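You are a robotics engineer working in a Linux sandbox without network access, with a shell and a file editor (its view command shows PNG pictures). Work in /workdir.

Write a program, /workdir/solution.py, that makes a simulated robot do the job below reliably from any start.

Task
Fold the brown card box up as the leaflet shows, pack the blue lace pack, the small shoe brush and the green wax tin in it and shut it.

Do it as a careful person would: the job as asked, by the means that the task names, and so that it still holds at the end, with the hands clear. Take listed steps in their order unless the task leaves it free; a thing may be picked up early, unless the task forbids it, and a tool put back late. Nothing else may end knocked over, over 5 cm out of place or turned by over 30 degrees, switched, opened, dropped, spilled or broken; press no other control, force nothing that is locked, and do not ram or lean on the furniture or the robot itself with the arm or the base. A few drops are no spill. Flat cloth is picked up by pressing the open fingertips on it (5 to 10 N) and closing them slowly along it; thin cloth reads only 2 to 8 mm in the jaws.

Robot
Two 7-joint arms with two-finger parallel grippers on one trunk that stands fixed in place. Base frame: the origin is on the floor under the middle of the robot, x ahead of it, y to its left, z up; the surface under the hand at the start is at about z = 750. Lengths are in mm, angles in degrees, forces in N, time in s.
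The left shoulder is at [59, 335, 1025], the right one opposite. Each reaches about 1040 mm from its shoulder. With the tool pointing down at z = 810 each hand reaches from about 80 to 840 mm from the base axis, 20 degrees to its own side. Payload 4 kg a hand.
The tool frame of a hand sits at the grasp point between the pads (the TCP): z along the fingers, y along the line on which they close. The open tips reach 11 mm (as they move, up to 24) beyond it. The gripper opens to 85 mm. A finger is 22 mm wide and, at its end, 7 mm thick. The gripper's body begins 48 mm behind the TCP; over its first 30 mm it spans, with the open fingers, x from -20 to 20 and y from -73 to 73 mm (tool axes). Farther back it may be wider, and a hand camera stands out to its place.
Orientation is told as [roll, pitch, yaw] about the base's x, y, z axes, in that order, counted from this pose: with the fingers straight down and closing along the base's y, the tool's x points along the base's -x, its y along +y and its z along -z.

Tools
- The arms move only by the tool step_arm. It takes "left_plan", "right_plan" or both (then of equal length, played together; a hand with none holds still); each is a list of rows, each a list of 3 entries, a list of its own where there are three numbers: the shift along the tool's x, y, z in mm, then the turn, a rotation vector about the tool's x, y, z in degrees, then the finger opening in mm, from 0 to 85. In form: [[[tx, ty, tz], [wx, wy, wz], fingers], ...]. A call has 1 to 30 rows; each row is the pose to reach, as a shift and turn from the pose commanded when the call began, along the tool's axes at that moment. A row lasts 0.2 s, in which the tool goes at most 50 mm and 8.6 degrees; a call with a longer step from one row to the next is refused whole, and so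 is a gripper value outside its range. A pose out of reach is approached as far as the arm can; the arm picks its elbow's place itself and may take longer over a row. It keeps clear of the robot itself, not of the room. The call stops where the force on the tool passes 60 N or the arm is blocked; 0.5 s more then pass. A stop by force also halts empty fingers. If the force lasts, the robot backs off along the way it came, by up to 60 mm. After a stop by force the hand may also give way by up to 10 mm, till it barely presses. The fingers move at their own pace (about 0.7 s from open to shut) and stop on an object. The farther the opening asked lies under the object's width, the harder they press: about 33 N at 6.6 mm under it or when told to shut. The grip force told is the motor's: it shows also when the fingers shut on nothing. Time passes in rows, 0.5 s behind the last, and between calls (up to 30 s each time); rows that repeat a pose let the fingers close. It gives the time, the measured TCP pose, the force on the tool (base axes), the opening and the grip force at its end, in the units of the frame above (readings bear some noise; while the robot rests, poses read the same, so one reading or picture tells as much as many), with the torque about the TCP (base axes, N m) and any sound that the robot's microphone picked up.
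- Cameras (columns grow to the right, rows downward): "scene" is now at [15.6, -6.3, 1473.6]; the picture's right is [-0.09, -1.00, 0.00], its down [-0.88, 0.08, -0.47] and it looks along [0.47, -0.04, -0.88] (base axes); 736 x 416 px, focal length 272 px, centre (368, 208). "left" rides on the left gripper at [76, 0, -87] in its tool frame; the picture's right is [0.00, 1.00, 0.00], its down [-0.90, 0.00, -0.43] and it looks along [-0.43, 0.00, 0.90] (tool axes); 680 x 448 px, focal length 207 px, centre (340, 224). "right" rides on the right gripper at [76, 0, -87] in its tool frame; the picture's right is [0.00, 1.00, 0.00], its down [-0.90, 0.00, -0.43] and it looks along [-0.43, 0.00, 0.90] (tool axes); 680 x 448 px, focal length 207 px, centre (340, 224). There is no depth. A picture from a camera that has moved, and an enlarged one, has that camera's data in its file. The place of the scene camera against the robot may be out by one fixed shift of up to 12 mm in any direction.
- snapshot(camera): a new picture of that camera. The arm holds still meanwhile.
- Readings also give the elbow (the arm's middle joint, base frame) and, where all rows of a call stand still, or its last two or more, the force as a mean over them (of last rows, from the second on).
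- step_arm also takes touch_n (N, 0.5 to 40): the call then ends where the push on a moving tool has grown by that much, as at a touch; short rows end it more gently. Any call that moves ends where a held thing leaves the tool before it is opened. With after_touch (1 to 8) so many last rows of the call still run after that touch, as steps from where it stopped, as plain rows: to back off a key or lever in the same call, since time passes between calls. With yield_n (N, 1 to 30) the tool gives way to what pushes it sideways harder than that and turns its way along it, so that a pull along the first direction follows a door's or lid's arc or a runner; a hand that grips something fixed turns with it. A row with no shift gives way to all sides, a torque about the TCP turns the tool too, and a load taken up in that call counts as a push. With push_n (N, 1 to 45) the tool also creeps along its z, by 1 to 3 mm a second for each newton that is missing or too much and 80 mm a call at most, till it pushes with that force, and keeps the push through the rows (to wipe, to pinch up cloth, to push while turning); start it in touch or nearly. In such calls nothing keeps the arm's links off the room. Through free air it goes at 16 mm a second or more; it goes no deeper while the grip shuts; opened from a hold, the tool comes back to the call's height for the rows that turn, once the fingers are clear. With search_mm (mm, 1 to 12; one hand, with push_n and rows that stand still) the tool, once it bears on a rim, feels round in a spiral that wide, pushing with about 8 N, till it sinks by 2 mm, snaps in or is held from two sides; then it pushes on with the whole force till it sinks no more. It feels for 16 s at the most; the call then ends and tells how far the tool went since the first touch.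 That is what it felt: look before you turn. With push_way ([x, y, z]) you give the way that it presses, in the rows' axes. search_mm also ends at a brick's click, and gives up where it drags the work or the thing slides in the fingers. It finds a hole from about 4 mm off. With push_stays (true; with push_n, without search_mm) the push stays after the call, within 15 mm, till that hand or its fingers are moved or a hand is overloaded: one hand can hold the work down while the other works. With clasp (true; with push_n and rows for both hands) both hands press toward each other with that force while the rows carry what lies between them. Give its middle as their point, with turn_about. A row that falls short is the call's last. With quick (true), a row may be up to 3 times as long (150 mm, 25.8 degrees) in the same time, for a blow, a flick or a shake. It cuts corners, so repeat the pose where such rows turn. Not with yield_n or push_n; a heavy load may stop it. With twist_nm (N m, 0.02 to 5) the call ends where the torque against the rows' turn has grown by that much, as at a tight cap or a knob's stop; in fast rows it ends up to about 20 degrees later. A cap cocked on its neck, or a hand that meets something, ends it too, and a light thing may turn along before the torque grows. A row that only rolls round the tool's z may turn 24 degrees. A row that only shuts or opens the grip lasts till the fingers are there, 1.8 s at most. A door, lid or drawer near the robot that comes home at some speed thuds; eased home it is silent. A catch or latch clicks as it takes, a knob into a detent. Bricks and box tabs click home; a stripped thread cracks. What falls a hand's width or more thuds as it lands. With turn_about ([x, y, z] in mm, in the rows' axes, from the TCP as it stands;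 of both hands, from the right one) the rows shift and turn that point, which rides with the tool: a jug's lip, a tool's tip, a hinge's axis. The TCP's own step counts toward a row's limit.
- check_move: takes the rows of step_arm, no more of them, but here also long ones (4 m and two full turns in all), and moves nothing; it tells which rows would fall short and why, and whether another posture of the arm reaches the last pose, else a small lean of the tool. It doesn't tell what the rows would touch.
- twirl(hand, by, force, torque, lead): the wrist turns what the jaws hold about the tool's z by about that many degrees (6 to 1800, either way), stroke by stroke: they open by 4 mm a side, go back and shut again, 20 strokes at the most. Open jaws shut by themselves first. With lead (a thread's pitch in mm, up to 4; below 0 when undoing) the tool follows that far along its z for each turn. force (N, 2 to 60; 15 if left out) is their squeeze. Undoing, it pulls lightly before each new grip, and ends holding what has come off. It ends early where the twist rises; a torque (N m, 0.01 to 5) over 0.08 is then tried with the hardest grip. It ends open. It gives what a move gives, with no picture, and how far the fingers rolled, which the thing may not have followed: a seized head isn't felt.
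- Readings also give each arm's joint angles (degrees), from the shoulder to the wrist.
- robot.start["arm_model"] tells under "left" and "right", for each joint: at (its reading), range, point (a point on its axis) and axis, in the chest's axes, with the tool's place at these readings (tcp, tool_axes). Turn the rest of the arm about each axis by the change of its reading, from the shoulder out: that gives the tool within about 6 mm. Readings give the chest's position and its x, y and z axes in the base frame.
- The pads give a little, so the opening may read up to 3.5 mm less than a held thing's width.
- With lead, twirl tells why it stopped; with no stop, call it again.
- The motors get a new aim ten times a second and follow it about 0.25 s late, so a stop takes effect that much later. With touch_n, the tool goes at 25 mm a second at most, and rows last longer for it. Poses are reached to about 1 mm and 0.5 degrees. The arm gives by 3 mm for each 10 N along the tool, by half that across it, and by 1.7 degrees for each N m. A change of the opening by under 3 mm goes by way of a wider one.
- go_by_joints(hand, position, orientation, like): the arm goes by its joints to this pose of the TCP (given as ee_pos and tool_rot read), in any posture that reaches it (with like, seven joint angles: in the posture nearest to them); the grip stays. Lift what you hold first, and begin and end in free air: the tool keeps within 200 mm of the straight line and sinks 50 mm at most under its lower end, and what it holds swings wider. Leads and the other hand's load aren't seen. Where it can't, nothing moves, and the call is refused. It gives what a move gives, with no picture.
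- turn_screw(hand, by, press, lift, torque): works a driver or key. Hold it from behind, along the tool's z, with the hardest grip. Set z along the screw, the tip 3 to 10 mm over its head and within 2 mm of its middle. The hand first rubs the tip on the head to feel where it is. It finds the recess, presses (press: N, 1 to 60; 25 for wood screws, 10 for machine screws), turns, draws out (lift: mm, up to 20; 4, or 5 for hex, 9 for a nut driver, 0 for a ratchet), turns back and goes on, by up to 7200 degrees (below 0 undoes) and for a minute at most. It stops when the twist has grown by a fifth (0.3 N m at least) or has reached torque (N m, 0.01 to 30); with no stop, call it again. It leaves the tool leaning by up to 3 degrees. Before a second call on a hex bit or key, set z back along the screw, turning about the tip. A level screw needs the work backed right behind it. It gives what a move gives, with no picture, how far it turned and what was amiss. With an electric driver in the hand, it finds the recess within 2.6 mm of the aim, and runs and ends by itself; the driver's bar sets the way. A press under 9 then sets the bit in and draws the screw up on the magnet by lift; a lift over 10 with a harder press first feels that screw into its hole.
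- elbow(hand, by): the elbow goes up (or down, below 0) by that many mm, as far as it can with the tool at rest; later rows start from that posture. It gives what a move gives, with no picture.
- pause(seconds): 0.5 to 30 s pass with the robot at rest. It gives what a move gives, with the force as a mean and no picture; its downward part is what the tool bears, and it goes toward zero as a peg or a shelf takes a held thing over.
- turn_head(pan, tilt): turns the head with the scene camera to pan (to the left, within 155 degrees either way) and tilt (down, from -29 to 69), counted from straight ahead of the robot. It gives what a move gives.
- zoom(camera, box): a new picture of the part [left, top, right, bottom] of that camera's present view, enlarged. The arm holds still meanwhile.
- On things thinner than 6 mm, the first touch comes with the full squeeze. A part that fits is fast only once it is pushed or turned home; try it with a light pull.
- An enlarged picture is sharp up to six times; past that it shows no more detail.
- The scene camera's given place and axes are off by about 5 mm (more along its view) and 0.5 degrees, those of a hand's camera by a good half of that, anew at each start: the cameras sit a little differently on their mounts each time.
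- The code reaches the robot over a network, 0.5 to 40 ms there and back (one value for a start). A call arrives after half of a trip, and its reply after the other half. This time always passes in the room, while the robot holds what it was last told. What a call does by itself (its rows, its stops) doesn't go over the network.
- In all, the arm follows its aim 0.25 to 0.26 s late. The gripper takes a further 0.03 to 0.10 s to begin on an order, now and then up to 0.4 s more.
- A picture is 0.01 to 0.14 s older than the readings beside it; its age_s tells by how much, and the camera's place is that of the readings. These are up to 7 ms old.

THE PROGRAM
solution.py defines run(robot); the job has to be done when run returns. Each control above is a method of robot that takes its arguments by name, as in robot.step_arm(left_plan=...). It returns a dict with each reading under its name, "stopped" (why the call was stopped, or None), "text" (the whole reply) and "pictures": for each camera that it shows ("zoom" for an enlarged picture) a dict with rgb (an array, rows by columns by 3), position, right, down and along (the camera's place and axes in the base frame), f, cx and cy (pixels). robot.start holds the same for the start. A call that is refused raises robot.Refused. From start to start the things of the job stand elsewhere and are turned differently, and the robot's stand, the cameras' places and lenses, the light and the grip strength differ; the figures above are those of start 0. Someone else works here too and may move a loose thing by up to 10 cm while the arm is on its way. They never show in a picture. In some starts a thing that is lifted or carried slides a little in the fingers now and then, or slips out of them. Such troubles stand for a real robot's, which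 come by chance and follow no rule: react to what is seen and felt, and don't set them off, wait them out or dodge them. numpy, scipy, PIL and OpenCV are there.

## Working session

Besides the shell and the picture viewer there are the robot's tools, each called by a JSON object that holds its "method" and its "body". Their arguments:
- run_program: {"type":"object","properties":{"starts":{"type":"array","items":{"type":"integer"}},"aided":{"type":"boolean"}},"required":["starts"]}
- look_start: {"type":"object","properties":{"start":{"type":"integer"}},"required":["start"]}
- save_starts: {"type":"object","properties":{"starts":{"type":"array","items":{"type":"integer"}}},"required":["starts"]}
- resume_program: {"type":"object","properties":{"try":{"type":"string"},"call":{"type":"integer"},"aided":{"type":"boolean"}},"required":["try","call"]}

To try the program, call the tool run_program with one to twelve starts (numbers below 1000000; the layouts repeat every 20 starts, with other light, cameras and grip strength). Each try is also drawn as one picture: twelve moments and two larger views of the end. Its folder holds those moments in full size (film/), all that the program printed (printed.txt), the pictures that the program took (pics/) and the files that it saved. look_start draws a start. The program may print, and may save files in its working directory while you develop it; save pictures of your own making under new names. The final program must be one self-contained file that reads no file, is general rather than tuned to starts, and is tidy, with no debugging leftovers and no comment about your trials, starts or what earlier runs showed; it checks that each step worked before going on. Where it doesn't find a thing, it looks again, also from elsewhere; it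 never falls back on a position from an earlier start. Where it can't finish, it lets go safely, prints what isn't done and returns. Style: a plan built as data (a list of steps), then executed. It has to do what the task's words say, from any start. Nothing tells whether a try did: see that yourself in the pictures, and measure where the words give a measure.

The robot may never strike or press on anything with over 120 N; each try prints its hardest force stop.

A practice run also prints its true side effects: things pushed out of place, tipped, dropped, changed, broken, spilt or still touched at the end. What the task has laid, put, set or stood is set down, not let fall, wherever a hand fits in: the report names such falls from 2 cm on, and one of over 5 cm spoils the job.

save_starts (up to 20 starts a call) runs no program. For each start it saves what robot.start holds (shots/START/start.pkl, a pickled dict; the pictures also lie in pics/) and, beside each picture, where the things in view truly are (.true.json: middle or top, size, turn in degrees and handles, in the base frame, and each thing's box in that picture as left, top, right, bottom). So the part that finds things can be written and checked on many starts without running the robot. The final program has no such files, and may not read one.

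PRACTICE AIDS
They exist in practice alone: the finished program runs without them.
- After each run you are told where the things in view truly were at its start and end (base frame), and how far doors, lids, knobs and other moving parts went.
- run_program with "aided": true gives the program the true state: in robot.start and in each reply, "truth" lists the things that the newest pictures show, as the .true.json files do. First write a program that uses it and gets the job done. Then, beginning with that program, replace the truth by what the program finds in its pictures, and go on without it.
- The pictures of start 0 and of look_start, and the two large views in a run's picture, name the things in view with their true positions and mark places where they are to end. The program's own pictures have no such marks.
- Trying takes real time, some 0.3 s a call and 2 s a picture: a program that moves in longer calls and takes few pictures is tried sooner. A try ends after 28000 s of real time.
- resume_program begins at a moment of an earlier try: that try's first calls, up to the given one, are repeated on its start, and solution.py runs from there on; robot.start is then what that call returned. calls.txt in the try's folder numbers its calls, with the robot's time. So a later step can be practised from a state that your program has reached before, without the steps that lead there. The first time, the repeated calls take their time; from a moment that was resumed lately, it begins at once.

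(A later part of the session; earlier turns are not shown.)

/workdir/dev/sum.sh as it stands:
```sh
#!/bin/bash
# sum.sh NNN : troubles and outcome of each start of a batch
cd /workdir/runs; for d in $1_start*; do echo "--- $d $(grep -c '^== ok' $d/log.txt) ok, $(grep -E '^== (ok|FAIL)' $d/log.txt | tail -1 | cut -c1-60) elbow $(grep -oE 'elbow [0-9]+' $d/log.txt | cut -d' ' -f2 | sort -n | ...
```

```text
truly, at the end (base frame, mm): brown card box middle [432.0, -74.0, 751.0], turned 180.0 degrees; green wax tin middle [479.0, -74.0, 763.0], turned 44.0 degrees; brown card box wall top middle [432.0, 0.0, 800.0], turned to 83.7 degrees (shut 90.0, open 0.0); brown card box front wall middle [432.0, 3.0, 776.0], turned to 89.4 degrees (shut 90.0, open 0.0); brown card box lid flap middle [432.0, -9.0, 781.0], turned to 87.4 degrees (shut 90.0, open 0.0); brown card box inner wall middle [432.0, -4.0, 777.0], turned to 95.4 degrees (shut 90.0, open 0.0); brown card box right front ear middle [375.0, 0.0, 776.0], turned to 89.6 degrees (shut 90.0, open 0.0); brown card box lid middle [432.0, -81.0, 800.0], turned to 92.1 degrees (shut 90.0, open 0.0); brown card box right lid wing middle [353.0, -78.0, 782.0], turned to 98.3 degrees (shut 90.0, open 0.0); brown card box left lid wing middle [515.0, -78.0, 782.0], turned to 87.6 degrees (shut 90.0, open 0.0); brown card box left side middle [519.0, -74.0, 776.0], turned to 89.1 degrees (shut 90.0, open 0.0); brown card box right side middle [345.0, -74.0, 776.0], turned to 90.0 degrees (shut 90.0, open 0.0); brown card box back wall middle [432.0, -152.0, 776.0], turned to 87.3 degrees (shut 90.0, open 0.0); brown card box left back ear middle [492.0, -147.0, 776.0], turned to 89.5 degrees (shut 90.0, open 0.0); brown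 card box right back ear middle [372.0, -147.0, 775.0], turned to 89.4 degrees (shut 90.0, open 0.0); brass lace tip middle [348.0, -685.0, 753.0], turned -90.0 degrees
truly, parts that move: brown card box inner wall turns from 90 (shut) to 0 (open) degrees: 0 at the start, 0 to 107.7 on the way, 95.4 at the end; brown card box back wall turns from 90 (shut) to 0 (open) degrees: -0 at the start, -0.6 to 90.5 on the way, 87.3 at the end; brown card box right side turns from 90 (shut) to 0 (open) degrees: 0 at the start, 0 to 154 on the way, 90 at the end; brown card box right back ear turns from 90 (shut) to 0 (open) degrees: 0 at the start, -56.2 to 156 on the way, 89.4 at the end; brown card box wall top turns from 90 (shut) to 0 (open) degrees: -0 at the start, -0 to 96.7 on the way, 83.7 at the end; brown card box left side turns from 90 (shut) to 0 (open) degrees: 0 at the start, 0 to 146.7 on the way, 89.1 at the end; brown card box front wall turns from 90 (shut) to 0 (open) degrees: -0 at the start, -0 to 90.7 on the way, 89.4 at the end; brown card box left back ear turns from 90 (shut) to 0 (open) degrees: 0 at the start, -27.9 to 154.1 on the way, 89.5 at the end
The box is folded, packed and shut.

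start 143: the program ran to its end; ended at 491 s after 266 calls; force stops 0; side effects: none; picture: runs/035_start143/film.png
truly, at the start (base frame, mm): brown card box middle [473.0, -114.0, 751.0], turned -180.0 degrees; blue lace pack middle [308.0, 67.0, 759.0], turned -61.0 degrees; brown card box inside top [473.0, -116.0, 753.0], turned -180.0 degrees; small shoe brush middle [642.0, 154.0, 760.0], turned 157.0 degrees; green wax tin middle [464.0, 183.0, 760.0], turned -89.0 degrees; brown card box right side middle [363.0, -115.0, 751.0], turned to 0.0 degrees (shut 90.0, open 0.0); brown card box front wall middle [473.0, -14.0, 751.0], turned to -0.0 degrees (shut 90.0, open 0.0); brown card box back wall middle [474.0, -215.0, 751.0], turned to -0.0 degrees (shut 90.0, open 0.0); brown card box wall top middle [472.0, 14.0, 751.0], turned to -0.0 degrees (shut 90.0, open 0.0); brown card box right front ear middle [362.0, -13.0, 751.0], turned to -0.0 degrees (shut 90.0, open 0.0); brown card box right back ear middle [364.0, -215.0, 751.0], turned to 0.0 degrees (shut 90.0, open 0.0); brown card box left side middle [584.0, -114.0, 751.0], turned to 0.0 degrees (shut 90.0, open 0.0); brown card box inner wall middle [472.0, 41.0, 751.0], turned to 0.0 degrees (shut 90.0, open 0.0); brown card box left front ear middle [583.0, -11.0, 751.0], turned to -0.0 degrees (shut 90.0, open 0.0); brown card box left back ear middle [585.0, -214.0, 751.0], turned to 0.0 degrees (shut 90.0, open 0.0); brown card box lid middle [475.0, -311.0, 751.0], turned to 0.0 degrees (shut 90.0, open 0.0)
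truly, at the end (base frame, mm): brown card box middle [427.0, -69.0, 751.0], turned 180.0 degrees; blue lace pack middle [403.0, -47.0, 762.0], turned 0.0 degrees; brown card box inside top [427.0, -71.0, 753.0], turned 180.0 degrees; small shoe brush middle [401.0, -104.0, 763.0], turned 180.0 degrees; green wax tin middle [475.0, -70.0, 763.0], turned -89.0 degrees; brown card box wall top middle [427.0, 4.0, 800.0], turned to 85.7 degrees (shut 90.0, open 0.0); brown card box front wall middle [427.0, 8.0, 776.0], turned to 89.4 degrees (shut 90.0, open 0.0); brown card box lid flap middle [427.0, -4.0, 780.0], turned to 87.2 degrees (shut 90.0, open 0.0); brown card box inner wall middle [427.0, 1.0, 776.0], turned to 93.4 degrees (shut 90.0, open 0.0); brown card box right front ear middle [370.0, 4.0, 775.0], turned to 89.6 degrees (shut 90.0, open 0.0); brown card box lid middle [427.0, -76.0, 800.0], turned to 92.4 degrees (shut 90.0, open 0.0); brown card box left lid wing middle [508.0, -73.0, 782.0], turned to 95.4 degrees (shut 90.0, open 0.0); brown card box right lid wing middle [347.0, -73.0, 782.0], turned to 96.6 degrees (shut 90.0, open 0.0); brown card box left side middle [514.0, -69.0, 776.0], turned to 89.2 degrees (shut 90.0, open 0.0); brown card box right side middle [341.0, -69.0, 776.0], turned to 90.1 degrees (shut 90.0, open 0.0); brown card box back wall middle [427.0, -147.0, 776.0], turned to 87.4 degrees (shut 90.0, open 0.0)
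truly, parts that move: brown card box right side turns from 90 (shut) to 0 (open) degrees: 0 at the start, 0 to 155.6 on the way, 90.1 at the end; brown card box front wall turns from 90 (shut) to 0 (open) degrees: -0 at the start, -0 to 90.6 on the way, 89.4 at the end; brown card box back wall turns from 90 (shut) to 0 (open) degrees: -0 at the start, -0.9 to 90.5 on the way, 87.4 at the end; brown card box wall top turns from 90 (shut) to 0 (open) degrees: -0 at the start, -0 to 96.6 on the way, 85.7 at the end; brown card box right front ear turns from 90 (shut) to 0 (open) degrees: -0 at the start, -61.7 to 162.6 on the way, 89.6 at the end; brown card box right back ear turns from 90 (shut) to 0 (open) degrees: 0 at the start, -61.6 to 155.3 on the way, 89.4 at the end; brown card box left side turns from 90 (shut) to 0 (open) degrees: 0 at the start, 0 to 146.5 on the way, 89.2 at the end; brown card box inner wall turns from 90 (shut) to 0 (open) degrees: 0 at the start, 0 to 108 on the way, 93.4 at the end
The box is folded, packed and shut.

start 144: the program ran to its end; ended at 176 s after 109 calls; force stops 1, the hardest at 60 N; side effects: none; picture: runs/035_start144/film.png
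truly, at the start (base frame, mm): brown card box middle [326.0, -141.0, 751.0], turned 173.0 degrees; blue lace pack middle [246.0, 98.0, 759.0], turned 113.0 degrees; brown card box inside top [326.0, -142.0, 753.0], turned 173.0 degrees; small shoe brush middle [328.0, 203.0, 760.0], turned -164.0 degrees; green wax tin middle [476.0, 186.0, 760.0], turned -77.0 degrees; leaflet middle [685.0, -54.0, 883.0], turned -92.0 degrees; brown card box left front ear middle [448.0, -53.0, 751.0], turned to -0.0 degrees (shut 90.0, open 0.0); brown card box left side middle [436.0, -154.0, 751.0], turned to 0.0 degrees (shut 90.0, open 0.0); brown card box left back ear middle [423.0, -254.0, 751.0], turned to 0.0 degrees (shut 90.0, open 0.0); brown card box front wall middle [338.0, -41.0, 751.0], turned to -0.0 degrees (shut 90.0, open 0.0); brown card box wall top middle [342.0, -14.0, 751.0], turned to -0.0 degrees (shut 90.0, open 0.0); brown card box inner wall middle [345.0, 13.0, 751.0], turned to 0.0 degrees (shut 90.0, open 0.0); brown card box back wall middle [314.0, -241.0, 751.0], turned to -0.0 degrees (shut 90.0, open 0.0); brown card box left lid wing middle [401.0, -351.0, 751.0], turned to 0.0 degrees (shut 90.0, open 0.0); brown card box right front ear middle [229.0, -25.0, 751.0], turned to -0.0 degrees (shut 90.0, open 0.0); brown card box right side middle [216.0, -127.0, 751.0], turned to 0.0 degrees (shut 90.0, open 0.0)
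truly, at the end (base frame, mm): brown card box middle [448.0, -233.0, 752.0], turned 177.0 degrees; blue lace pack middle [246.0, 98.0, 759.0], turned 113.0 degrees; brown card box inside top [448.0, -235.0, 753.0], turned 177.0 degrees; small shoe brush middle [328.0, 203.0, 760.0], turned -164.0 degrees; green wax tin middle [476.0, 186.0, 760.0], turned -77.0 degrees; brown card box inner wall middle [455.0, -79.0, 753.0], turned to 1.1 degrees (shut 90.0, open 0.0); brown card box wall top middle [453.0, -105.0, 752.0], turned to 1.3 degrees (shut 90.0, open 0.0); brown card box right front ear middle [370.0, -128.0, 776.0], turned to 6.8 degrees (shut 90.0, open 0.0); brown card box front wall middle [452.0, -133.0, 752.0], turned to -0.1 degrees (shut 90.0, open 0.0); brown card box left front ear middle [547.0, -136.0, 775.0], turned to -11.9 degrees (shut 90.0, open 0.0); leaflet middle [685.0, -54.0, 883.0], turned -92.0 degrees; brown card box lid middle [439.0, -430.0, 751.0], turned to -0.0 degrees (shut 90.0, open 0.0); brown card box lid flap middle [435.0, -520.0, 752.0], turned to 0.0 degrees (shut 90.0, open 0.0); brown card box right side middle [362.0, -230.0, 776.0], turned to 90.7 degrees (shut 90.0, open 0.0); brown card box left lid wing middle [539.0, -437.0, 752.0], turned to 0.4 degrees (shut 90.0, open 0.0); brown card box right lid wing middle [339.0, -428.0, 752.0], turned to 0.3 degrees (shut 90.0, open 0.0)
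truly, parts that move: brown card box left front ear turns from 90 (shut) to 0 (open) degrees: -0 at the start, -27.9 to 0.1 on the way, -11.9 at the end; brown card box left side turns from 90 (shut) to 0 (open) degrees: 0 at the start, 0 to 146.7 on the way, 84.9 at the end; brown card box left back ear turns from 90 (shut) to 0 (open) degrees: 0 at the start, -27.9 to 0 on the way, -12 at the end; brown card box front wall turns from 90 (shut) to 0 (open) degrees: -0 at the start, -4.6 to 0.7 on the way, -0.1 at the end; brown card box wall top turns from 90 (shut) to 0 (open) degrees: -0 at the start, -0 to 3.3 on the way, 1.3 at the end; brown card box inner wall turns from 90 (shut) to 0 (open) degrees: 0 at the start, 0 to 1.2 on the way, 1.1 at the end; brown card box back wall turns from 90 (shut) to 0 (open) degrees: -0 at the start, -0.9 to 1.6 on the way, 0 at the end; brown card box left lid wing turns from 90 (shut) to 0 (open) degrees: 0 at the start, 0 to 0.4 on the way, 0.4 at the end
Trying to raise the far side: the far side stands at only 18 degrees.
Trying to fold the front ears in: the left hand fell 14 mm short.
Drawing the hands back: the right hand fell 15 mm short.
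Trying to fold the front ears in: the far front ear stands at only -12 degrees.
Drawing the hands back: the right hand fell 14 mm short.
Trying to fold the front ears in: the right hand fell 15 mm short.
Drawing the hands back: the right hand fell 17 mm short.
Trying to fold the front ears in: the right hand fell 17 mm short.
Trying to fold the front ears in: the right hand fell 16 mm short.
Drawing the hands back: the right hand fell 17 mm short.
Trying to fold the front ears in: the right hand fell 14 mm short.
Trying to fold the front ears in: the right hand fell 17 mm short.
Drawing the hands back: the right hand fell 18 mm short.
Trying to fold the front ears in: the right hand fell 16 mm short.
Not done: fold the front ears in; fold the back ears in; roll the front wall over into its slots; raise the back wall; fold the near wing in; fold the far wing in; fold the flap in; pack the blue lace pack; pack the small shoe brush; pack the green wax tin; shut the lid.

start 145: the program ran to its end; ended at 476 s after 262 calls; force stops 0; side effects: none; picture: runs/035_start145/film.png
truly, at the start (base frame, mm): brown card box middle [463.0, -118.0, 751.0], turned -168.0 degrees; blue lace pack middle [364.0, 143.0, 759.0], turned 27.0 degrees; brown card box inside top [463.0, -120.0, 753.0], turned -168.0 degrees; small shoe brush middle [474.0, 212.0, 760.0], turned 108.0 degrees; green wax tin middle [684.0, 172.0, 760.0], turned 104.0 degrees; brown card box right side middle [354.0, -142.0, 751.0], turned to 0.0 degrees (shut 90.0, open 0.0); brown card box front wall middle [441.0, -19.0, 751.0], turned to -0.0 degrees (shut 90.0, open 0.0); brown card box back wall middle [484.0, -216.0, 751.0], turned to -0.0 degrees (shut 90.0,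 open 0.0); brown card box wall top middle [435.0, 7.0, 751.0], turned to -0.0 degrees (shut 90.0, open 0.0); brown card box left side middle [571.0, -94.0, 751.0], turned to 0.0 degrees (shut 90.0, open 0.0); brown card box right back ear middle [376.0, -240.0, 751.0], turned to 0.0 degrees (shut 90.0, open 0.0); brown card box right front ear middle [332.0, -42.0, 751.0], turned to -0.0 degrees (shut 90.0, open 0.0); brown card box inner wall middle [429.0, 34.0, 751.0], turned to 0.0 degrees (shut 90.0, open 0.0); brown card box left back ear middle [592.0, -192.0, 751.0], turned to 0.0 degrees (shut 90.0, open 0.0); brown card box left front ear middle [548.0, 6.0, 751.0], turned to -0.0 degrees (shut 90.0, open 0.0); brown card box lid middle [505.0, -309.0, 751.0], turned to 0.0 degrees (shut 90.0, open 0.0)
truly, at the end (base frame, mm): brown card box middle [432.0, -70.0, 751.0], turned -180.0 degrees; blue lace pack middle [410.0, -47.0, 762.0], turned 0.0 degrees; green wax tin middle [482.0, -69.0, 763.0], turned 104.0 degrees; brown card box wall top middle [432.0, 3.0, 800.0], turned to 85.5 degrees (shut 90.0, open 0.0); brown card box front wall middle [432.0, 6.0, 776.0], turned to 89.4 degrees (shut 90.0, open 0.0); brown card box lid flap middle [432.0, -5.0, 781.0], turned to 87.2 degrees (shut 90.0, open 0.0); brown card box inner wall middle [432.0, -1.0, 776.0], turned to 93.7 degrees (shut 90.0, open 0.0); brown card box right front ear middle [375.0, 3.0, 776.0], turned to 89.6 degrees (shut 90.0, open 0.0); brown card box lid middle [432.0, -78.0, 800.0], turned to 92.4 degrees (shut 90.0, open 0.0); brown card box left lid wing middle [513.0, -74.0, 782.0], turned to 93.6 degrees (shut 90.0, open 0.0); brown card box right lid wing middle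 [350.0, -75.0, 781.0], turned to 88.5 degrees (shut 90.0, open 0.0); brown card box left side middle [519.0, -70.0, 776.0], turned to 89.2 degrees (shut 90.0, open 0.0); brown card box right side middle [346.0, -71.0, 776.0], turned to 89.8 degrees (shut 90.0, open 0.0); brown card box back wall middle [433.0, -148.0, 776.0], turned to 87.3 degrees (shut 90.0, open 0.0); brown card box left back ear middle [492.0, -144.0, 776.0], turned to 89.4 degrees (shut 90.0, open 0.0); brown card box right back ear middle [373.0, -144.0, 776.0], turned to 89.4 degrees (shut 90.0, open 0.0)
truly, parts that move: brown card box right side turns from 90 (shut) to 0 (open) degrees: 0 at the start, 0 to 153.6 on the way, 89.8 at the end; brown card box front wall turns from 90 (shut) to 0 (open) degrees: -0 at the start, -0 to 90.7 on the way, 89.4 at the end; brown card box back wall turns from 90 (shut) to 0 (open) degrees: -0 at the start, -0.6 to 90.5 on the way, 87.3 at the end; brown card box wall top turns from 90 (shut) to 0 (open) degrees: -0 at the start, -0 to 97.1 on the way, 85.5 at the end; brown card box left side turns from 90 (shut) to 0 (open) degrees: 0 at the start, 0 to 147.6 on the way, 89.2 at the end; brown card box right back ear turns from 90 (shut) to 0 (open) degrees: 0 at the start, -55 to 156.7 on the way, 89.4 at the end; brown card box right front ear turns from 90 (shut) to 0 (open) degrees: -0 at the start, -55 to 162.3 on the way, 89.6 at the end; brown card box inner wall turns from 90 (shut) to 0 (open) degrees: 0 at the start, 0 to 109.4 on the way, 93.7 at the end
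The box is folded, packed and shut.

start 146: the program ran to its end; ended at 493 s after 261 calls; force stops 0; side effects: none; picture: runs/035_start146/film.png
truly, at the start (base frame, mm): brown card box middle [379.0, -95.0, 751.0], turned -148.0 degrees; blue lace pack middle [467.0, 269.0, 759.0], turned -88.0 degrees; brown card box inside top [380.0, -96.0, 753.0], turned -148.0 degrees; small shoe brush middle [576.0, 180.0, 760.0], turned 27.0 degrees; green wax tin middle [555.0, 284.0, 760.0], turned -43.0 degrees; brown card box left side middle [473.0, -36.0, 751.0], turned to 0.0 degrees (shut 90.0, open 0.0); brown card box left back ear middle [525.0, -122.0, 751.0], turned to 0.0 degrees (shut 90.0, open 0.0); brown card box back wall middle [432.0, -180.0, 751.0], turned to -0.0 degrees (shut 90.0, open 0.0); leaflet middle [714.0, -126.0, 883.0], turned -79.0 degrees; brown card box left front ear middle [419.0, 51.0, 751.0], turned to -0.0 degrees (shut 90.0, open 0.0); brown card box front wall middle [326.0, -9.0, 751.0], turned to -0.0 degrees (shut 90.0, open 0.0); brown card box left lid wing middle [569.0, -211.0, 751.0], turned to 0.0 degrees (shut 90.0, open 0.0); brown card box lid middle [482.0, -262.0, 751.0], turned to 0.0 degrees (shut 90.0, open 0.0); brown card box right side middle [285.0, -153.0, 751.0], turned to 0.0 degrees (shut 90.0, open 0.0); brown card box wall top middle [311.0, 14.0, 751.0], turned to -0.0 degrees (shut 90.0, open 0.0); brown card box right back ear middle [338.0, -238.0, 751.0], turned to 0.0 degrees (shut 90.0, open 0.0)
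truly, at the end (base frame, mm): brown card box middle [433.0, -76.0, 751.0], turned -180.0 degrees; blue lace pack middle [409.0, -53.0, 762.0], turned -180.0 degrees; small shoe brush middle [410.0, -113.0, 763.0], turned 1.0 degrees; green wax tin middle [480.0, -75.0, 763.0], turned -43.0 degrees; brown card box wall top middle [432.0, -3.0, 800.0], turned to 89.0 degrees (shut 90.0, open 0.0); brown card box front wall middle [432.0, 1.0, 776.0], turned to 89.4 degrees (shut 90.0, open 0.0); brown card box lid flap middle [432.0, -11.0, 780.0], turned to 87.0 degrees (shut 90.0, open 0.0); brown card box inner wall middle [432.0, -7.0, 776.0], turned to 90.2 degrees (shut 90.0, open 0.0); brown card box right front ear middle [375.0, -3.0, 775.0], turned to 89.6 degrees (shut 90.0, open 0.0); brown card box lid middle [433.0, -83.0, 799.0], turned to 92.6 degrees (shut 90.0, open 0.0); brown card box left lid wing middle [513.0, -80.0, 781.0], turned to 95.0 degrees (shut 90.0, open 0.0); brown card box left side middle [519.0, -76.0, 776.0], turned to 89.2 degrees (shut 90.0, open 0.0); brown card box right lid wing middle [350.0, -81.0, 781.0], turned to 87.9 degrees (shut 90.0, open 0.0); brown card box right side middle [346.0, -77.0, 776.0], turned to 90.1 degrees (shut 90.0, open 0.0); brown card box back wall middle [433.0, -154.0, 776.0], turned to 87.4 degrees (shut 90.0, open 0.0); brown card box right back ear middle [374.0, -150.0, 775.0], turned to 89.4 degrees (shut 90.0, open 0.0)
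truly, parts that move: brown card box left side turns from 90 (shut) to 0 (open) degrees: 0 at the start, 0 to 150.3 on the way, 89.2 at the end; brown card box left back ear turns from 90 (shut) to 0 (open) degrees: 0 at the start, -43.2 to 155.2 on the way, 89.4 at the end; brown card box back wall turns from 90 (shut) to 0 (open) degrees: -0 at the start, -0.7 to 90.5 on the way, 87.4 at the end; brown card box left front ear turns from 90 (shut) to 0 (open) degrees: -0 at the start, -41.1 to 148.2 on the way, 89.6 at the end; brown card box front wall turns from 90 (shut) to 0 (open) degrees: -0 at the start, -0 to 90.6 on the way, 89.4 at the end; brown card box left lid wing turns from 90 (shut) to 0 (open) degrees: 0 at the start, -0.3 to 164.4 on the way, 95 at the end; brown card box lid turns from 90 (shut) to 0 (open) degrees: 0 at the start, -0.3 to 92.6 on the way, 92.6 at the end; brown card box right side turns from 90 (shut) to 0 (open) degrees: 0 at the start, 0 to 156.1 on the way, 90.1 at the end
The box is folded, packed and shut.

start 147: the program ran to its end; ended at 330 s after 186 calls; force stops 0; side effects: none; picture: runs/035_start147/film.png
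truly, at the start (base frame, mm): brown card box middle [373.0, -41.0, 751.0], turned -172.0 degrees; blue lace pack middle [424.0, 238.0, 759.0], turned 87.0 degrees; brown card box inside top [374.0, -42.0, 753.0], turned -172.0 degrees; small shoe brush middle [587.0, 202.0, 760.0], turned 87.0 degrees; green wax tin middle [629.0, 86.0, 760.0], turned -162.0 degrees; brown card box left back ear middle [496.0, -125.0, 751.0], turned to 0.0 degrees (shut 90.0, open 0.0); brown card box left lid wing middle [499.0, -225.0, 751.0], turned to 0.0 degrees (shut 90.0, open 0.0); leaflet middle [712.0, -223.0, 883.0], turned -103.0 degrees; brown card box back wall middle [387.0, -141.0, 751.0], turned to -0.0 degrees (shut 90.0, open 0.0); brown card box lid middle [399.0, -235.0, 751.0], turned to -0.0 degrees (shut 90.0, open 0.0); brown card box left side middle [483.0, -26.0, 751.0], turned to 0.0 degrees (shut 90.0, open 0.0); brown card box lid flap middle [412.0, -325.0, 751.0], turned to 0.0 degrees (shut 90.0, open 0.0); brown card box left front ear middle [469.0, 75.0, 751.0], turned to -0.0 degrees (shut 90.0, open 0.0); brown card box inner wall middle [353.0, 113.0, 751.0], turned to -0.0 degrees (shut 90.0, open 0.0); brown card box wall top middle [356.0, 86.0, 751.0], turned to -0.0 degrees (shut 90.0, open 0.0); brown card box right lid wing middle [300.0, -252.0, 751.0], turned to 0.0 degrees (shut 90.0, open 0.0)
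truly, at the end (base frame, mm): brown card box middle [479.0, -87.0, 751.0], turned -175.0 degrees; blue lace pack middle [424.0, 238.0, 759.0], turned 87.0 degrees; brown card box inside top [479.0, -89.0, 753.0], turned -175.0 degrees; small shoe brush middle [587.0, 202.0, 760.0], turned 87.0 degrees; green wax tin middle [629.0, 86.0, 760.0], turned -162.0 degrees; brown card box lid flap middle [500.0, -359.0, 822.0], turned to 1.3 degrees (shut 90.0, open 0.0); brown card box wall top middle [473.0, -14.0, 800.0], turned to 85.0 degrees (shut 90.0, open 0.0); brown card box front wall middle [473.0, -11.0, 776.0], turned to 89.4 degrees (shut 90.0, open 0.0); brown card box inner wall middle [473.0, -18.0, 776.0], turned to 94.1 degrees (shut 90.0, open 0.0); brown card box left front ear middle [530.0, -10.0, 776.0], turned to 89.6 degrees (shut 90.0, open 0.0); brown card box right front ear middle [416.0, -19.0, 776.0], turned to 89.6 degrees (shut 90.0, open 0.0); brown card box lid middle [494.0, -276.0, 784.0], turned to 21.9 degrees (shut 90.0, open 0.0); brown card box right lid wing middle [394.0, -287.0, 785.0], turned to 0.2 degrees (shut 90.0, open 0.0); brown card box left lid wing middle [594.0, -271.0, 785.0], turned to -1.0 degrees (shut 90.0, open 0.0); brown card box left side middle [565.0, -80.0, 776.0], turned to 89.0 degrees (shut 90.0, open 0.0); brown card box right side middle [392.0, -94.0, 776.0], turned to 90.0 degrees (shut 90.0, open 0.0)
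truly, parts that move: brown card box left back ear turns from 90 (shut) to 0 (open) degrees: 0 at the start, -32.2 to 154 on the way, 85 at the end; brown card box left lid wing turns from 90 (shut) to 0 (open) degrees: 0 at the start, -1 to 0.4 on the way, -1 at the end; brown card box back wall turns from 90 (shut) to 0 (open) degrees: -0 at the start, -0.8 to 2.9 on the way, 2.8 at the end; brown card box lid turns from 90 (shut) to 0 (open) degrees: -0 at the start, -2.4 to 21.9 on the way, 21.9 at the end; brown card box left side turns from 90 (shut) to 0 (open) degrees: 0 at the start, 0 to 147.8 on the way, 89 at the end; brown card box lid flap turns from 90 (shut) to 0 (open) degrees: 0 at the start, 0 to 1.3 on the way, 1.3 at the end; brown card box left front ear turns from 90 (shut) to 0 (open) degrees: -0 at the start, -32.3 to 150.9 on the way, 89.6 at the end; brown card box inner wall turns from 90 (shut) to 0 (open) degrees: -0 at the start, -0 to 110 on the way, 94.1 at the end
Trying to raise the back wall: the back wall stands at only 18 degrees.
Trying to raise the back wall: the back wall stands at only 2 degrees.
Trying to raise the back wall: the back wall stands at only 4 degrees.
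Trying to raise the back wall: the back wall stands at only 4 degrees.
Not done: raise the back wall; fold the near wing in; fold the far wing in; fold the flap in; pack the blue lace pack; pack the small shoe brush; pack the green wax tin; shut the lid.

start 148: the program ran to its end; ended at 487 s after 255 calls; force stops 0; side effects: none; picture: runs/035_start148/film.png
truly, at the start (base frame, mm): brown card box middle [451.0, -60.0, 751.0], turned -179.0 degrees; blue lace pack middle [413.0, 253.0, 759.0], turned 87.0 degrees; brown card box inside top [451.0, -62.0, 753.0], turned -179.0 degrees; small shoe brush middle [543.0, 218.0, 760.0], turned -24.0 degrees; green wax tin middle [257.0, 79.0, 760.0], turned 103.0 degrees; leaflet middle [721.0, -65.0, 883.0], turned -82.0 degrees; brown card box left back ear middle [563.0, -158.0, 751.0], turned to 0.0 degrees (shut 90.0, open 0.0); brown card box left side middle [561.0, -58.0, 751.0], turned to 0.0 degrees (shut 90.0, open 0.0); brown card box back wall middle [452.0, -161.0, 751.0], turned to -0.0 degrees (shut 90.0, open 0.0); brown card box left lid wing middle [554.0, -258.0, 751.0], turned to 0.0 degrees (shut 90.0, open 0.0); brown card box lid middle [454.0, -256.0, 751.0], turned to 0.0 degrees (shut 90.0, open 0.0); brown card box left front ear middle [560.0, 44.0, 751.0], turned to -0.0 degrees (shut 90.0, open 0.0); brown card box front wall middle [449.0, 41.0, 751.0], turned to -0.0 degrees (shut 90.0, open 0.0); brown card box right back ear middle [342.0, -162.0, 751.0], turned to 0.0 degrees (shut 90.0, open 0.0); brown card box right side middle [340.0, -62.0, 751.0], turned to 0.0 degrees (shut 90.0, open 0.0); brown card box wall top middle [449.0, 68.0,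 751.0], turned to -0.0 degrees (shut 90.0, open 0.0)
truly, at the end (base frame, mm): brown card box middle [442.0, -80.0, 751.0], turned -179.0 degrees; blue lace pack middle [419.0, -58.0, 762.0], turned 0.0 degrees; small shoe brush middle [418.0, -112.0, 763.0], turned 1.0 degrees; green wax tin middle [491.0, -78.0, 763.0], turned 103.0 degrees; brown card box wall top middle [441.0, -6.0, 800.0], turned to 83.6 degrees (shut 90.0, open 0.0); brown card box front wall middle [441.0, -3.0, 776.0], turned to 89.4 degrees (shut 90.0, open 0.0); brown card box lid flap middle [441.0, -15.0, 781.0], turned to 87.3 degrees (shut 90.0, open 0.0); brown card box inner wall middle [441.0, -10.0, 777.0], turned to 95.5 degrees (shut 90.0, open 0.0); brown card box right front ear middle [384.0, -7.0, 776.0], turned to 89.6 degrees (shut 90.0, open 0.0); brown card box lid middle [442.0, -87.0, 800.0], turned to 92.2 degrees (shut 90.0, open 0.0); brown card box left lid wing middle [523.0, -83.0, 782.0], turned to 93.1 degrees (shut 90.0, open 0.0); brown card box left side middle [529.0, -79.0, 776.0], turned to 89.2 degrees (shut 90.0, open 0.0); brown card box right lid wing middle [359.0, -85.0, 782.0], turned to 87.8 degrees (shut 90.0, open 0.0); brown card box right side middle [355.0, -81.0, 776.0], turned to 89.8 degrees (shut 90.0, open 0.0); brown card box back wall middle [443.0, -158.0, 776.0], turned to 87.3 degrees (shut 90.0, open 0.0); brown card box right back ear middle [383.0, -154.0, 776.0], turned to 89.4 degrees (shut 90.0, open 0.0)
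truly, parts that move: brown card box left back ear turns from 90 (shut) to 0 (open) degrees: 0 at the start, -27.8 to 152.6 on the way, 89.4 at the end; brown card box left side turns from 90 (shut) to 0 (open) degrees: 0 at the start, 0 to 146.2 on the way, 89.2 at the end; brown card box back wall turns from 90 (shut) to 0 (open) degrees: -0 at the start, -0.8 to 90.6 on the way, 87.3 at the end; brown card box left lid wing turns from 90 (shut) to 0 (open) degrees: 0 at the start, 0 to 163.4 on the way, 93.1 at the end; brown card box lid turns from 90 (shut) to 0 (open) degrees: 0 at the start, -0.3 to 92.2 on the way, 92.2 at the end; brown card box left front ear turns from 90 (shut) to 0 (open) degrees: -0 at the start, -27.8 to 155.3 on the way, 89.6 at the end; brown card box front wall turns from 90 (shut) to 0 (open) degrees: -0 at the start, -0 to 90.8 on the way, 89.4 at the end; brown card box right back ear turns from 90 (shut) to 0 (open) degrees: 0 at the start, -56.2 to 157.9 on the way, 89.4 at the end
The box is folded, packed and shut.

start 149: the program ran to its end; ended at 549 s after 312 calls; force stops 0; side effects: none; picture: runs/035_start149/film.png
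truly, at the start (base frame, mm): brown card box middle [470.0, -149.0, 751.0], turned 154.0 degrees; blue lace pack middle [423.0, 227.0, 759.0], turned 5.0 degrees; brown card box inside top [469.0, -151.0, 753.0], turned 154.0 degrees; small shoe brush middle [503.0, 166.0, 760.0], turned -179.0 degrees; green wax tin middle [631.0, 212.0, 760.0], turned 164.0 degrees; brown card box left side middle [569.0, -198.0, 751.0], turned to 0.0 degrees (shut 90.0, open 0.0); brown card box back wall middle [426.0, -240.0, 751.0], turned to 0.0 degrees (shut 90.0, open 0.0); brown card box left back ear middle [525.0, -288.0, 751.0], turned to 0.0 degrees (shut 90.0, open 0.0); brown card box front wall middle [514.0, -59.0, 751.0], turned to -0.0 degrees (shut 90.0, open 0.0); brown card box left front ear middle [614.0, -105.0, 751.0], turned to -0.0 degrees (shut 90.0, open 0.0); brown card box wall top middle [526.0, -34.0, 751.0], turned to 0.0 degrees (shut 90.0, open 0.0); brown card box right side middle [370.0, -101.0, 751.0], turned to -0.0 degrees (shut 90.0, open 0.0); brown card box inner wall middle [538.0, -10.0, 751.0], turned to 0.0 degrees (shut 90.0, open 0.0); brown card box right back ear middle [327.0, -191.0, 751.0], turned to 0.0 degrees (shut 90.0, open 0.0); leaflet middle [784.0, -123.0, 883.0], turned -79.0 degrees; brown card box lid middle [384.0, -326.0, 751.0], turned to 0.0 degrees (shut 90.0, open 0.0)
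truly, at the end (base frame, mm): brown card box middle [431.0, -72.0, 751.0], turned 180.0 degrees; blue lace pack middle [412.0, -48.0, 762.0], turned -1.0 degrees; small shoe brush middle [412.0, -105.0, 763.0], turned 180.0 degrees; green wax tin middle [483.0, -72.0, 763.0], turned 164.0 degrees; brown card box wall top middle [431.0, 1.0, 800.0], turned to 86.7 degrees (shut 90.0, open 0.0); brown card box front wall middle [431.0, 5.0, 776.0], turned to 89.4 degrees (shut 90.0, open 0.0); brown card box lid flap middle [431.0, -7.0, 781.0], turned to 87.4 degrees (shut 90.0, open 0.0); brown card box inner wall middle [431.0, -3.0, 776.0], turned to 92.4 degrees (shut 90.0, open 0.0); brown card box lid middle [431.0, -80.0, 800.0], turned to 92.1 degrees (shut 90.0, open 0.0); brown card box left lid wing middle [513.0, -76.0, 782.0], turned to 88.9 degrees (shut 90.0, open 0.0); brown card box right lid wing middle [349.0, -76.0, 782.0], turned to 90.3 degrees (shut 90.0, open 0.0); brown card box left side middle [518.0, -72.0, 776.0], turned to 89.1 degrees (shut 90.0, open 0.0); brown card box right side middle [344.0, -72.0, 776.0], turned to 90.1 degrees (shut 90.0, open 0.0); brown card box back wall middle [431.0, -150.0, 776.0], turned to 87.3 degrees (shut 90.0, open 0.0); brown card box left back ear middle [491.0, -146.0, 776.0], turned to 89.4 degrees (shut 90.0, open 0.0); brown card box right back ear middle [371.0, -146.0, 775.0], turned to 89.4 degrees (shut 90.0, open 0.0)
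truly, parts that move: brown card box left side turns from 90 (shut) to 0 (open) degrees: 0 at the start, 0 to 146.6 on the way, 89.1 at the end; brown card box back wall turns from 90 (shut) to 0 (open) degrees: 0 at the start, -0.9 to 90.5 on the way, 87.3 at the end; brown card box left back ear turns from 90 (shut) to 0 (open) degrees: 0 at the start, -27.9 to 154.5 on the way, 89.4 at the end; brown card box front wall turns from 90 (shut) to 0 (open) degrees: -0 at the start, -0 to 90.6 on the way, 89.4 at the end; brown card box left front ear turns from 90 (shut) to 0 (open) degrees: -0 at the start, -27.9 to 152.2 on the way, 89.6 at the end; brown card box wall top turns from 90 (shut) to 0 (open) degrees: 0 at the start, 0 to 97.2 on the way, 86.7 at the end; brown card box right side turns from 90 (shut) to 0 (open) degrees: -0 at the start, -0 to 155.1 on the way, 90.1 at the end; brown card box inner wall turns from 90 (shut) to 0 (open) degrees: 0 at the start, 0 to 108.3 on the way, 92.4 at the end
Trying to pack the small shoe brush: the small shoe brush does not lie in its place in the box.
Trying to pack the small shoe brush: the small shoe brush does not lie in its place in the box.
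Trying to pack the small shoe brush: the small shoe brush does not lie in its place in the box.
The box is folded, packed and shut.

start 150: the program ran to its end; ended at 654 s after 344 calls; force stops 0; side effects: none; picture: runs/035_start150/film.png
truly, at the start (base frame, mm): brown card box middle [396.0, -54.0, 751.0], turned -162.0 degrees; blue lace pack middle [295.0, 223.0, 759.0], turned -127.0 degrees; brown card box inside top [396.0, -55.0, 753.0], turned -162.0 degrees; small shoe brush middle [424.0, 278.0, 760.0], turned 52.0 degrees; green wax tin middle [581.0, 261.0, 760.0], turned -177.0 degrees; leaflet middle [709.0, -73.0, 883.0], turned -94.0 degrees; brown card box left back ear middle [532.0, -115.0, 751.0], turned to 0.0 degrees (shut 90.0, open 0.0); brown card box left side middle [501.0, -19.0, 751.0], turned to 0.0 degrees (shut 90.0, open 0.0); brown card box left lid wing middle [553.0, -212.0, 751.0], turned to 0.0 degrees (shut 90.0, open 0.0); brown card box back wall middle [427.0, -149.0, 751.0], turned to -0.0 degrees (shut 90.0, open 0.0); brown card box lid middle [456.0, -240.0, 751.0], turned to 0.0 degrees (shut 90.0, open 0.0); brown card box left front ear middle [469.0, 78.0, 751.0], turned to -0.0 degrees (shut 90.0, open 0.0); brown card box front wall middle [364.0, 42.0, 751.0], turned to -0.0 degrees (shut 90.0, open 0.0); brown card box right back ear middle [322.0, -183.0, 751.0], turned to 0.0 degrees (shut 90.0, open 0.0); brown card box lid flap middle [485.0, -327.0, 751.0], turned to 0.0 degrees (shut 90.0, open 0.0); brown card box wall top middle [356.0, 68.0, 751.0], turned to -0.0 degrees (shut 90.0, open 0.0)
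truly, at the end (base frame, mm): brown card box middle [433.0, -36.0, 751.0], turned 179.0 degrees; blue lace pack middle [410.0, -17.0, 762.0], turned 179.0 degrees; brown card box inside top [433.0, -38.0, 753.0], turned 179.0 degrees; small shoe brush middle [406.0, -77.0, 763.0], turned 0.0 degrees; green wax tin middle [481.0, -45.0, 763.0], turned -179.0 degrees; brown card box wall top middle [434.0, 37.0, 800.0], turned to 88.0 degrees (shut 90.0, open 0.0); brown card box front wall middle [434.0, 40.0, 776.0], turned to 89.4 degrees (shut 90.0, open 0.0); brown card box inner wall middle [434.0, 33.0, 776.0], turned to 91.2 degrees (shut 90.0, open 0.0); brown card box lid flap middle [430.0, -176.0, 931.0], turned to 81.4 degrees (shut 90.0, open 0.0); brown card box left side middle [519.0, -38.0, 776.0], turned to 89.2 degrees (shut 90.0, open 0.0); brown card box right side middle [346.0, -35.0, 776.0], turned to 89.2 degrees (shut 90.0, open 0.0); brown card box lid middle [430.0, -170.0, 854.0], turned to 23.4 degrees (shut 90.0, open 0.0); brown card box left lid wing middle [513.0, -155.0, 863.0], turned to 88.7 degrees (shut 90.0, open 0.0); brown card box right lid wing middle [344.0, -152.0, 863.0], turned to 76.0 degrees (shut 90.0, open 0.0); brown card box left back ear middle [491.0, -112.0, 776.0], turned to 86.9 degrees (shut 90.0, open 0.0); brown card box right back ear middle [371.0, -110.0, 776.0], turned to 86.0 degrees (shut 90.0, open 0.0)
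truly, parts that move: brown card box left back ear turns from 90 (shut) to 0 (open) degrees: 0 at the start, -33.1 to 156.5 on the way, 86.9 at the end; brown card box left side turns from 90 (shut) to 0 (open) degrees: 0 at the start, 0 to 148 on the way, 89.2 at the end; brown card box left lid wing turns from 90 (shut) to 0 (open) degrees: 0 at the start, -0.4 to 151.6 on the way, 88.7 at the end; brown card box back wall turns from 90 (shut) to 0 (open) degrees: -0 at the start, -0.8 to 90.7 on the way, 63 at the end; brown card box lid turns from 90 (shut) to 0 (open) degrees: 0 at the start, -0.4 to 48.7 on the way, 23.4 at the end; brown card box left front ear turns from 90 (shut) to 0 (open) degrees: -0 at the start, -33.1 to 156.5 on the way, 89.6 at the end; brown card box front wall turns from 90 (shut) to 0 (open) degrees: -0 at the start, -0 to 90.7 on the way, 89.4 at the end; brown card box right back ear turns from 90 (shut) to 0 (open) degrees: 0 at the start, -67.5 to 154.2 on the way, 86 at the end
Trying to fold the far wing in: the far wing stands at only 76 degrees.
Trying to shut the lid: the lid stands open.
Trying to shut the lid: the lid stands open.
Trying to shut the lid: the lid stands open.
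Trying to shut the lid: the lid stands open.
Not done: shut the lid.

start 151: the program ran to its end; ended at 618 s after 327 calls; force stops 0; side effects: none; picture: runs/035_start151/film.png
truly, at the start (base frame, mm): brown card box middle [367.0, -48.0, 751.0], turned 170.0 degrees; blue lace pack middle [335.0, 278.0, 759.0], turned -133.0 degrees; brown card box inside top [367.0, -50.0, 753.0], turned 170.0 degrees; small shoe brush middle [441.0, 290.0, 760.0], turned 68.0 degrees; green wax tin middle [547.0, 185.0, 760.0], turned -114.0 degrees; brown card box front wall middle [385.0, 51.0, 751.0], turned to -0.0 degrees (shut 90.0, open 0.0); brown card box wall top middle [389.0, 78.0, 751.0], turned to -0.0 degrees (shut 90.0, open 0.0); brown card box left side middle [476.0, -67.0, 751.0], turned to 0.0 degrees (shut 90.0, open 0.0); brown card box right side middle [258.0, -29.0, 751.0], turned to 0.0 degrees (shut 90.0, open 0.0); brown card box back wall middle [350.0, -147.0, 751.0], turned to -0.0 degrees (shut 90.0, open 0.0); brown card box inner wall middle [394.0, 105.0, 751.0], turned to 0.0 degrees (shut 90.0, open 0.0); brown card box left front ear middle [494.0, 34.0, 751.0], turned to -0.0 degrees (shut 90.0, open 0.0); brown card box right front ear middle [276.0, 72.0, 751.0], turned to -0.0 degrees (shut 90.0, open 0.0); brown card box left back ear middle [459.0, -166.0, 751.0], turned to 0.0 degrees (shut 90.0, open 0.0); brown card box right back ear middle [241.0, -128.0, 751.0], turned to 0.0 degrees (shut 90.0, open 0.0); brown card box lid middle [334.0, -241.0, 751.0], turned to 0.0 degrees (shut 90.0, open 0.0)
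truly, at the end (base frame, mm): brown card box middle [424.0, -45.0, 751.0], turned 180.0 degrees; blue lace pack middle [400.0, -25.0, 762.0], turned 179.0 degrees; brown card box inside top [424.0, -47.0, 753.0], turned 180.0 degrees; small shoe brush middle [399.0, -84.0, 763.0], turned 0.0 degrees; green wax tin middle [471.0, -46.0, 763.0], turned -116.0 degrees; brown card box wall top middle [424.0, 28.0, 800.0], turned to 87.3 degrees (shut 90.0, open 0.0); brown card box front wall middle [424.0, 31.0, 776.0], turned to 89.4 degrees (shut 90.0, open 0.0); brown card box inner wall middle [424.0, 24.0, 776.0], turned to 91.8 degrees (shut 90.0, open 0.0); brown card box right front ear middle [366.0, 28.0, 776.0], turned to 89.6 degrees (shut 90.0, open 0.0); brown card box lid flap middle [423.0, -185.0, 930.0], turned to 84.2 degrees (shut 90.0, open 0.0); brown card box left side middle [510.0, -46.0, 776.0], turned to 89.1 degrees (shut 90.0, open 0.0); brown card box right side middle [337.0, -45.0, 776.0], turned to 89.0 degrees (shut 90.0, open 0.0); brown card box lid middle [423.0, -179.0, 854.0], turned to 23.3 degrees (shut 90.0, open 0.0); brown card box left lid wing middle [504.0, -163.0, 863.0], turned to 92.5 degrees (shut 90.0, open 0.0); brown card box right lid wing middle [336.0, -163.0, 863.0], turned to 75.0 degrees (shut 90.0, open 0.0); brown card box left back ear middle [483.0, -120.0, 776.0], turned to 86.9 degrees (shut 90.0, open 0.0)
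truly, parts that move: brown card box front wall turns from 90 (shut) to 0 (open) degrees: -0 at the start, -0 to 90.6 on the way, 89.4 at the end; brown card box wall top turns from 90 (shut) to 0 (open) degrees: -0 at the start, -0 to 97.3 on the way, 87.3 at the end; brown card box left side turns from 90 (shut) to 0 (open) degrees: 0 at the start, 0 to 146.9 on the way, 89.1 at the end; brown card box right side turns from 90 (shut) to 0 (open) degrees: 0 at the start, 0 to 155.7 on the way, 89 at the end; brown card box back wall turns from 90 (shut) to 0 (open) degrees: -0 at the start, -0.9 to 90.8 on the way, 64.1 at the end; brown card box inner wall turns from 90 (shut) to 0 (open) degrees: 0 at the start, 0 to 109.9 on the way, 91.8 at the end; brown card box left front ear turns from 90 (shut) to 0 (open) degrees: -0 at the start, -28.3 to 145.1 on the way, 89.6 at the end; brown card box right front ear turns from 90 (shut) to 0 (open) degrees: -0 at the start, -61.9 to 167.3 on the way, 89.6 at the end
Trying to shut the lid: the lid stands open.
Trying to shut the lid: the lid stands open.
Trying to shut the lid: the lid stands open.
Trying to shut the lid: the lid stands open.
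Not done: shut the lid.
```

```bash
cd /workdir; dev/sum.sh 035 | grep -E "^---"; grep -h "slow swing" runs/035*/log.txt | head -3; awk '/^== roll the front/{p=1} /did not click/{p=0} p' runs/035_start140/log.txt | cut -c1-150 | grep -vE "park|take_stance"; grep -E "^  @" runs/035_start140/log.txt | tail -8 | cut -c1-150
```

```text
--- 035_start140 7 ok, == FAILED: roll the front wall over into its slots t=479 elb elbow 347 force 24
--- 035_start141 16 ok, == ok: shut the lid t=478 elbow 292 force 13 L [30 22 24 112 elbow 351 force 26
--- 035_start142 16 ok, == ok: shut the lid t=476 elbow 300 force 11 L [30 21 22 112 elbow 364 force 24
--- 035_start143 16 ok, == ok: shut the lid t=491 elbow 290 force 12 L [32 21 26 112 elbow 369 force 24
--- 035_start144 5 ok, == FAILED: fold the front ears in t=176 elbow 312 force 30 L elbow 373 force 30
--- 035_start145 16 ok, == ok: shut the lid t=476 elbow 292 force 12 L [32 22 25 112 elbow 351 force 25
--- 035_start146 16 ok, == ok: shut the lid t=492 elbow 309 force 11 L [30 21 22 112 elbow 374 force 27
--- 035_start147 8 ok, == FAILED: raise the back wall t=330 elbow 269 force 9 L [30 elbow 391 force 27
--- 035_start148 16 ok, == ok: shut the lid t=487 elbow 300 force 12 L [30 23 22 110 elbow 348 force 26
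--- 035_start149 16 ok, == ok: shut the lid t=549 elbow 283 force 11 L [32 22 26 112 elbow 391 force 24
--- 035_start150 15 ok, == FAILED: shut the lid t=654 elbow 314 force 31 L [44 26 47 elbow 345 force 31
--- 035_start151 15 ok, == FAILED: shut the lid t=618 elbow 300 force 46 L [40 22 38 elbow 358 force 46
     slow swing: time: 20.2 left_ee_pos: [400.0, 349.9, 1024.0] left_tool_rot: [0.3, 0.0, 20.0] left_wrist_force: [-0.8, 0.8, -0.5] left_moment: [-0.05, -0.02, 0.04] left_width: 85.2 left_grasp_force: 0.1 left_joint a
     slow swing: time: 21.0 left_ee_pos: [399.8, 349.7, 1024.0] left_tool_rot: [0.0, 0.2, 20.0] left_wrist_force: [-1.0, 0.4, -0.3] left_moment: [0.0, 0.0, 0.01] left_width: 85.4 left_grasp_force: 0.1 left_joint angle
     slow swing: time: 19.7 left_ee_pos: [400.1, 349.6, 1024.1] left_tool_rot: [0.0, 0.2, 20.2] left_wrist_force: [0.2, -0.6, 0.1] left_moment: [0.01, 0.0, 0.05] left_width: 85.1 left_grasp_force: 0.1 left_joint angle
== roll the front wall over into its slots #92
  @94 look a1.00 0.2s box[435 -147 -1] err[-0.6 2.0 0.2] | 
   #95 grip_side t=202 R[96 -58 63] F[0 0 0] w33.8 e264 
   #96 grip_side t=203 R[88 -35 18] F[0 1 -0] w33.8 e264 
   #97 grip_side t=206 R[88 -35 18] F[0 -0 -1] w2.6 e264 
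   #98 raise_front t=207 L[50 216 94] F[-0 -0 -0] w0.1 R[88 -35 18] F[-0 -1 1] w2.6 e347 
   #99 raise_front t=209 L[50 194 6] F[1 0 0] w0.1 R[88 -37 39] F[-0 -0 -1] w2.6 e347 
   #100 raise_front t=213 L[50 102 84] F[-0 1 1] w0.1 R[87 -34 18] F[-1 -0 7] w2.6 e282 
   #101 roll_front t=215 L[21 73 78] F[0 2 3] w18.4 R[87 -34 18] F[-2 1 8] w2.6 e223 
   #102 roll_front t=216 L[12 58 41] F[1 1 4] w48.0 R[87 -35 18] F[-2 -2 9] w3.0 e160 
   #103 roll_front t=219 L[1 64 13] F[-1 1 4] w30.0 R[86 -35 18] F[-3 -2 9] w3.0 e50 
   #104 pinch_front t=220 L[1 67 12] F[-1 4 10] w23.9 R[87 -35 18] F[-2 -1 8] w3.0 e49 
   #105 pinch_front t=221 L[1 68 12] F[-2 3 10] w22.2 R[87 -35 18] F[-1 -1 7] w3.0 e51 
   #106 pinch_front t=223 L[2 69 13] F[-1 3 9] w19.5 R[87 -35 18] F[-1 -2 7] w3.0 e56 
   #107 pinch_front t=224 L[2 72 13] F[-1 3 9] w13.7 R[87 -35 18] F[-1 -2 8] w3.0 e54 
   #108 pinch_front t=225 L[2 74 13] F[-0 3 10] w9.7 R[87 -35 18] F[-1 -2 8] w3.0 e54 
   #109 pinch_front t=227 L[2 74 14] F[0 -1 0] w26.0 R[87 -35 18] F[-0 -1 8] w2.9 e54 
   #110 pinch_front t=228 L[0 73 75] F[1 -0 -1] w26.0 R[87 -35 18] F[-0 -2 8] w2.9 e75 
   #111 press_tabs t=230 L[1 72 65] F[-1 0 -1] w0.1 R[87 -35 18] F[-1 -2 8] w2.9 e70 
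   #112 press_tabs t=232 L[1 67 50] F[-4 -1 20] w0.1 R[87 -35 18] F[-1 -2 8] w2.9 e66 
   #113 press_tabs t=233 L[1 72 65] F[-0 -0 0] w0.1 R[87 -35 18] F[-0 -1 8] w2.8 e69 
   #114 press_tabs t=235 L[41 72 65] F[0 0 0] w0.1 R[87 -35 18] F[0 -2 8] w2.8 e67 
   #115 press_tabs t=237 L[41 67 50] F[-3 -0 17] w0.1 R[87 -35 18] F[-2 -1 8] w3.2 e66 
   #116 press_tabs t=238 L[40 72 65] F[0 1 0] w0.1 R[87 -35 18] F[-0 -2 9] w2.9 e69 
   #117 press_tabs t=240 L[-39 72 65] F[-0 -1 -0] w0.1 R[87 -35 18] F[-0 -1 8] w2.9 e76 
   #118 press_tabs t=242 L[-40 68 50] F[-4 -0 20] w0.1 R[87 -35 18] F[-1 -1 8] w3.3 e73 
   #119 press_tabs t=243 L[-40 71 65] F[-1 0 0] w0.1 R[87 -35 18] F[-0 -1 8] w2.8 e76 
   #120 leave_side t=246 R[88 -69 85] F[-0 -1 0] w19.5 e76 
  @122 look a1.00 0.7s box[435 -147 -1] err[-0.1 1.0 -0.2] | FW=48/51 WT=68/52 IW=40/62
  @94 look a1.00 0.2s box[435 -147 -1] err[-0.6 2.0 0.2] | 
  @122 look a1.00 0.7s box[435 -147 -1] err[-0.1 1.0 -0.2] | FW=48/51 WT=68/52 IW=40/62
  @123 look a1.00 0.2s box[435 -148 -1] err[-0.1 1.7 -0.2] | WT=68/52 IW=40/62
  @164 look a1.00 0.6s box[438 -145 -1] err[-0.5 0.2 0.1] | FW=36/40 WT=74/46 IW=30/56
  @165 look a1.00 0.2s box[438 -145 -1] err[-0.6 0.2 0.1] | FW=36/40 WT=74/46 IW=30/56
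  @206 look a1.00 0.7s box[440 -145 -1] err[-0.8 1.3 0.1] | FW=34/38 WT=88/52 IW=20/62
  @207 look a1.00 0.2s box[440 -145 -1] err[-1.1 1.4 0.1] | FW=34/38 WT=88/52 IW=20/62
  @248 look a1.00 0.5s box[441 -145 -1] err[0.1 0.5 -0.1] | FW=34/38 WT=62/47 IW=48/57
```

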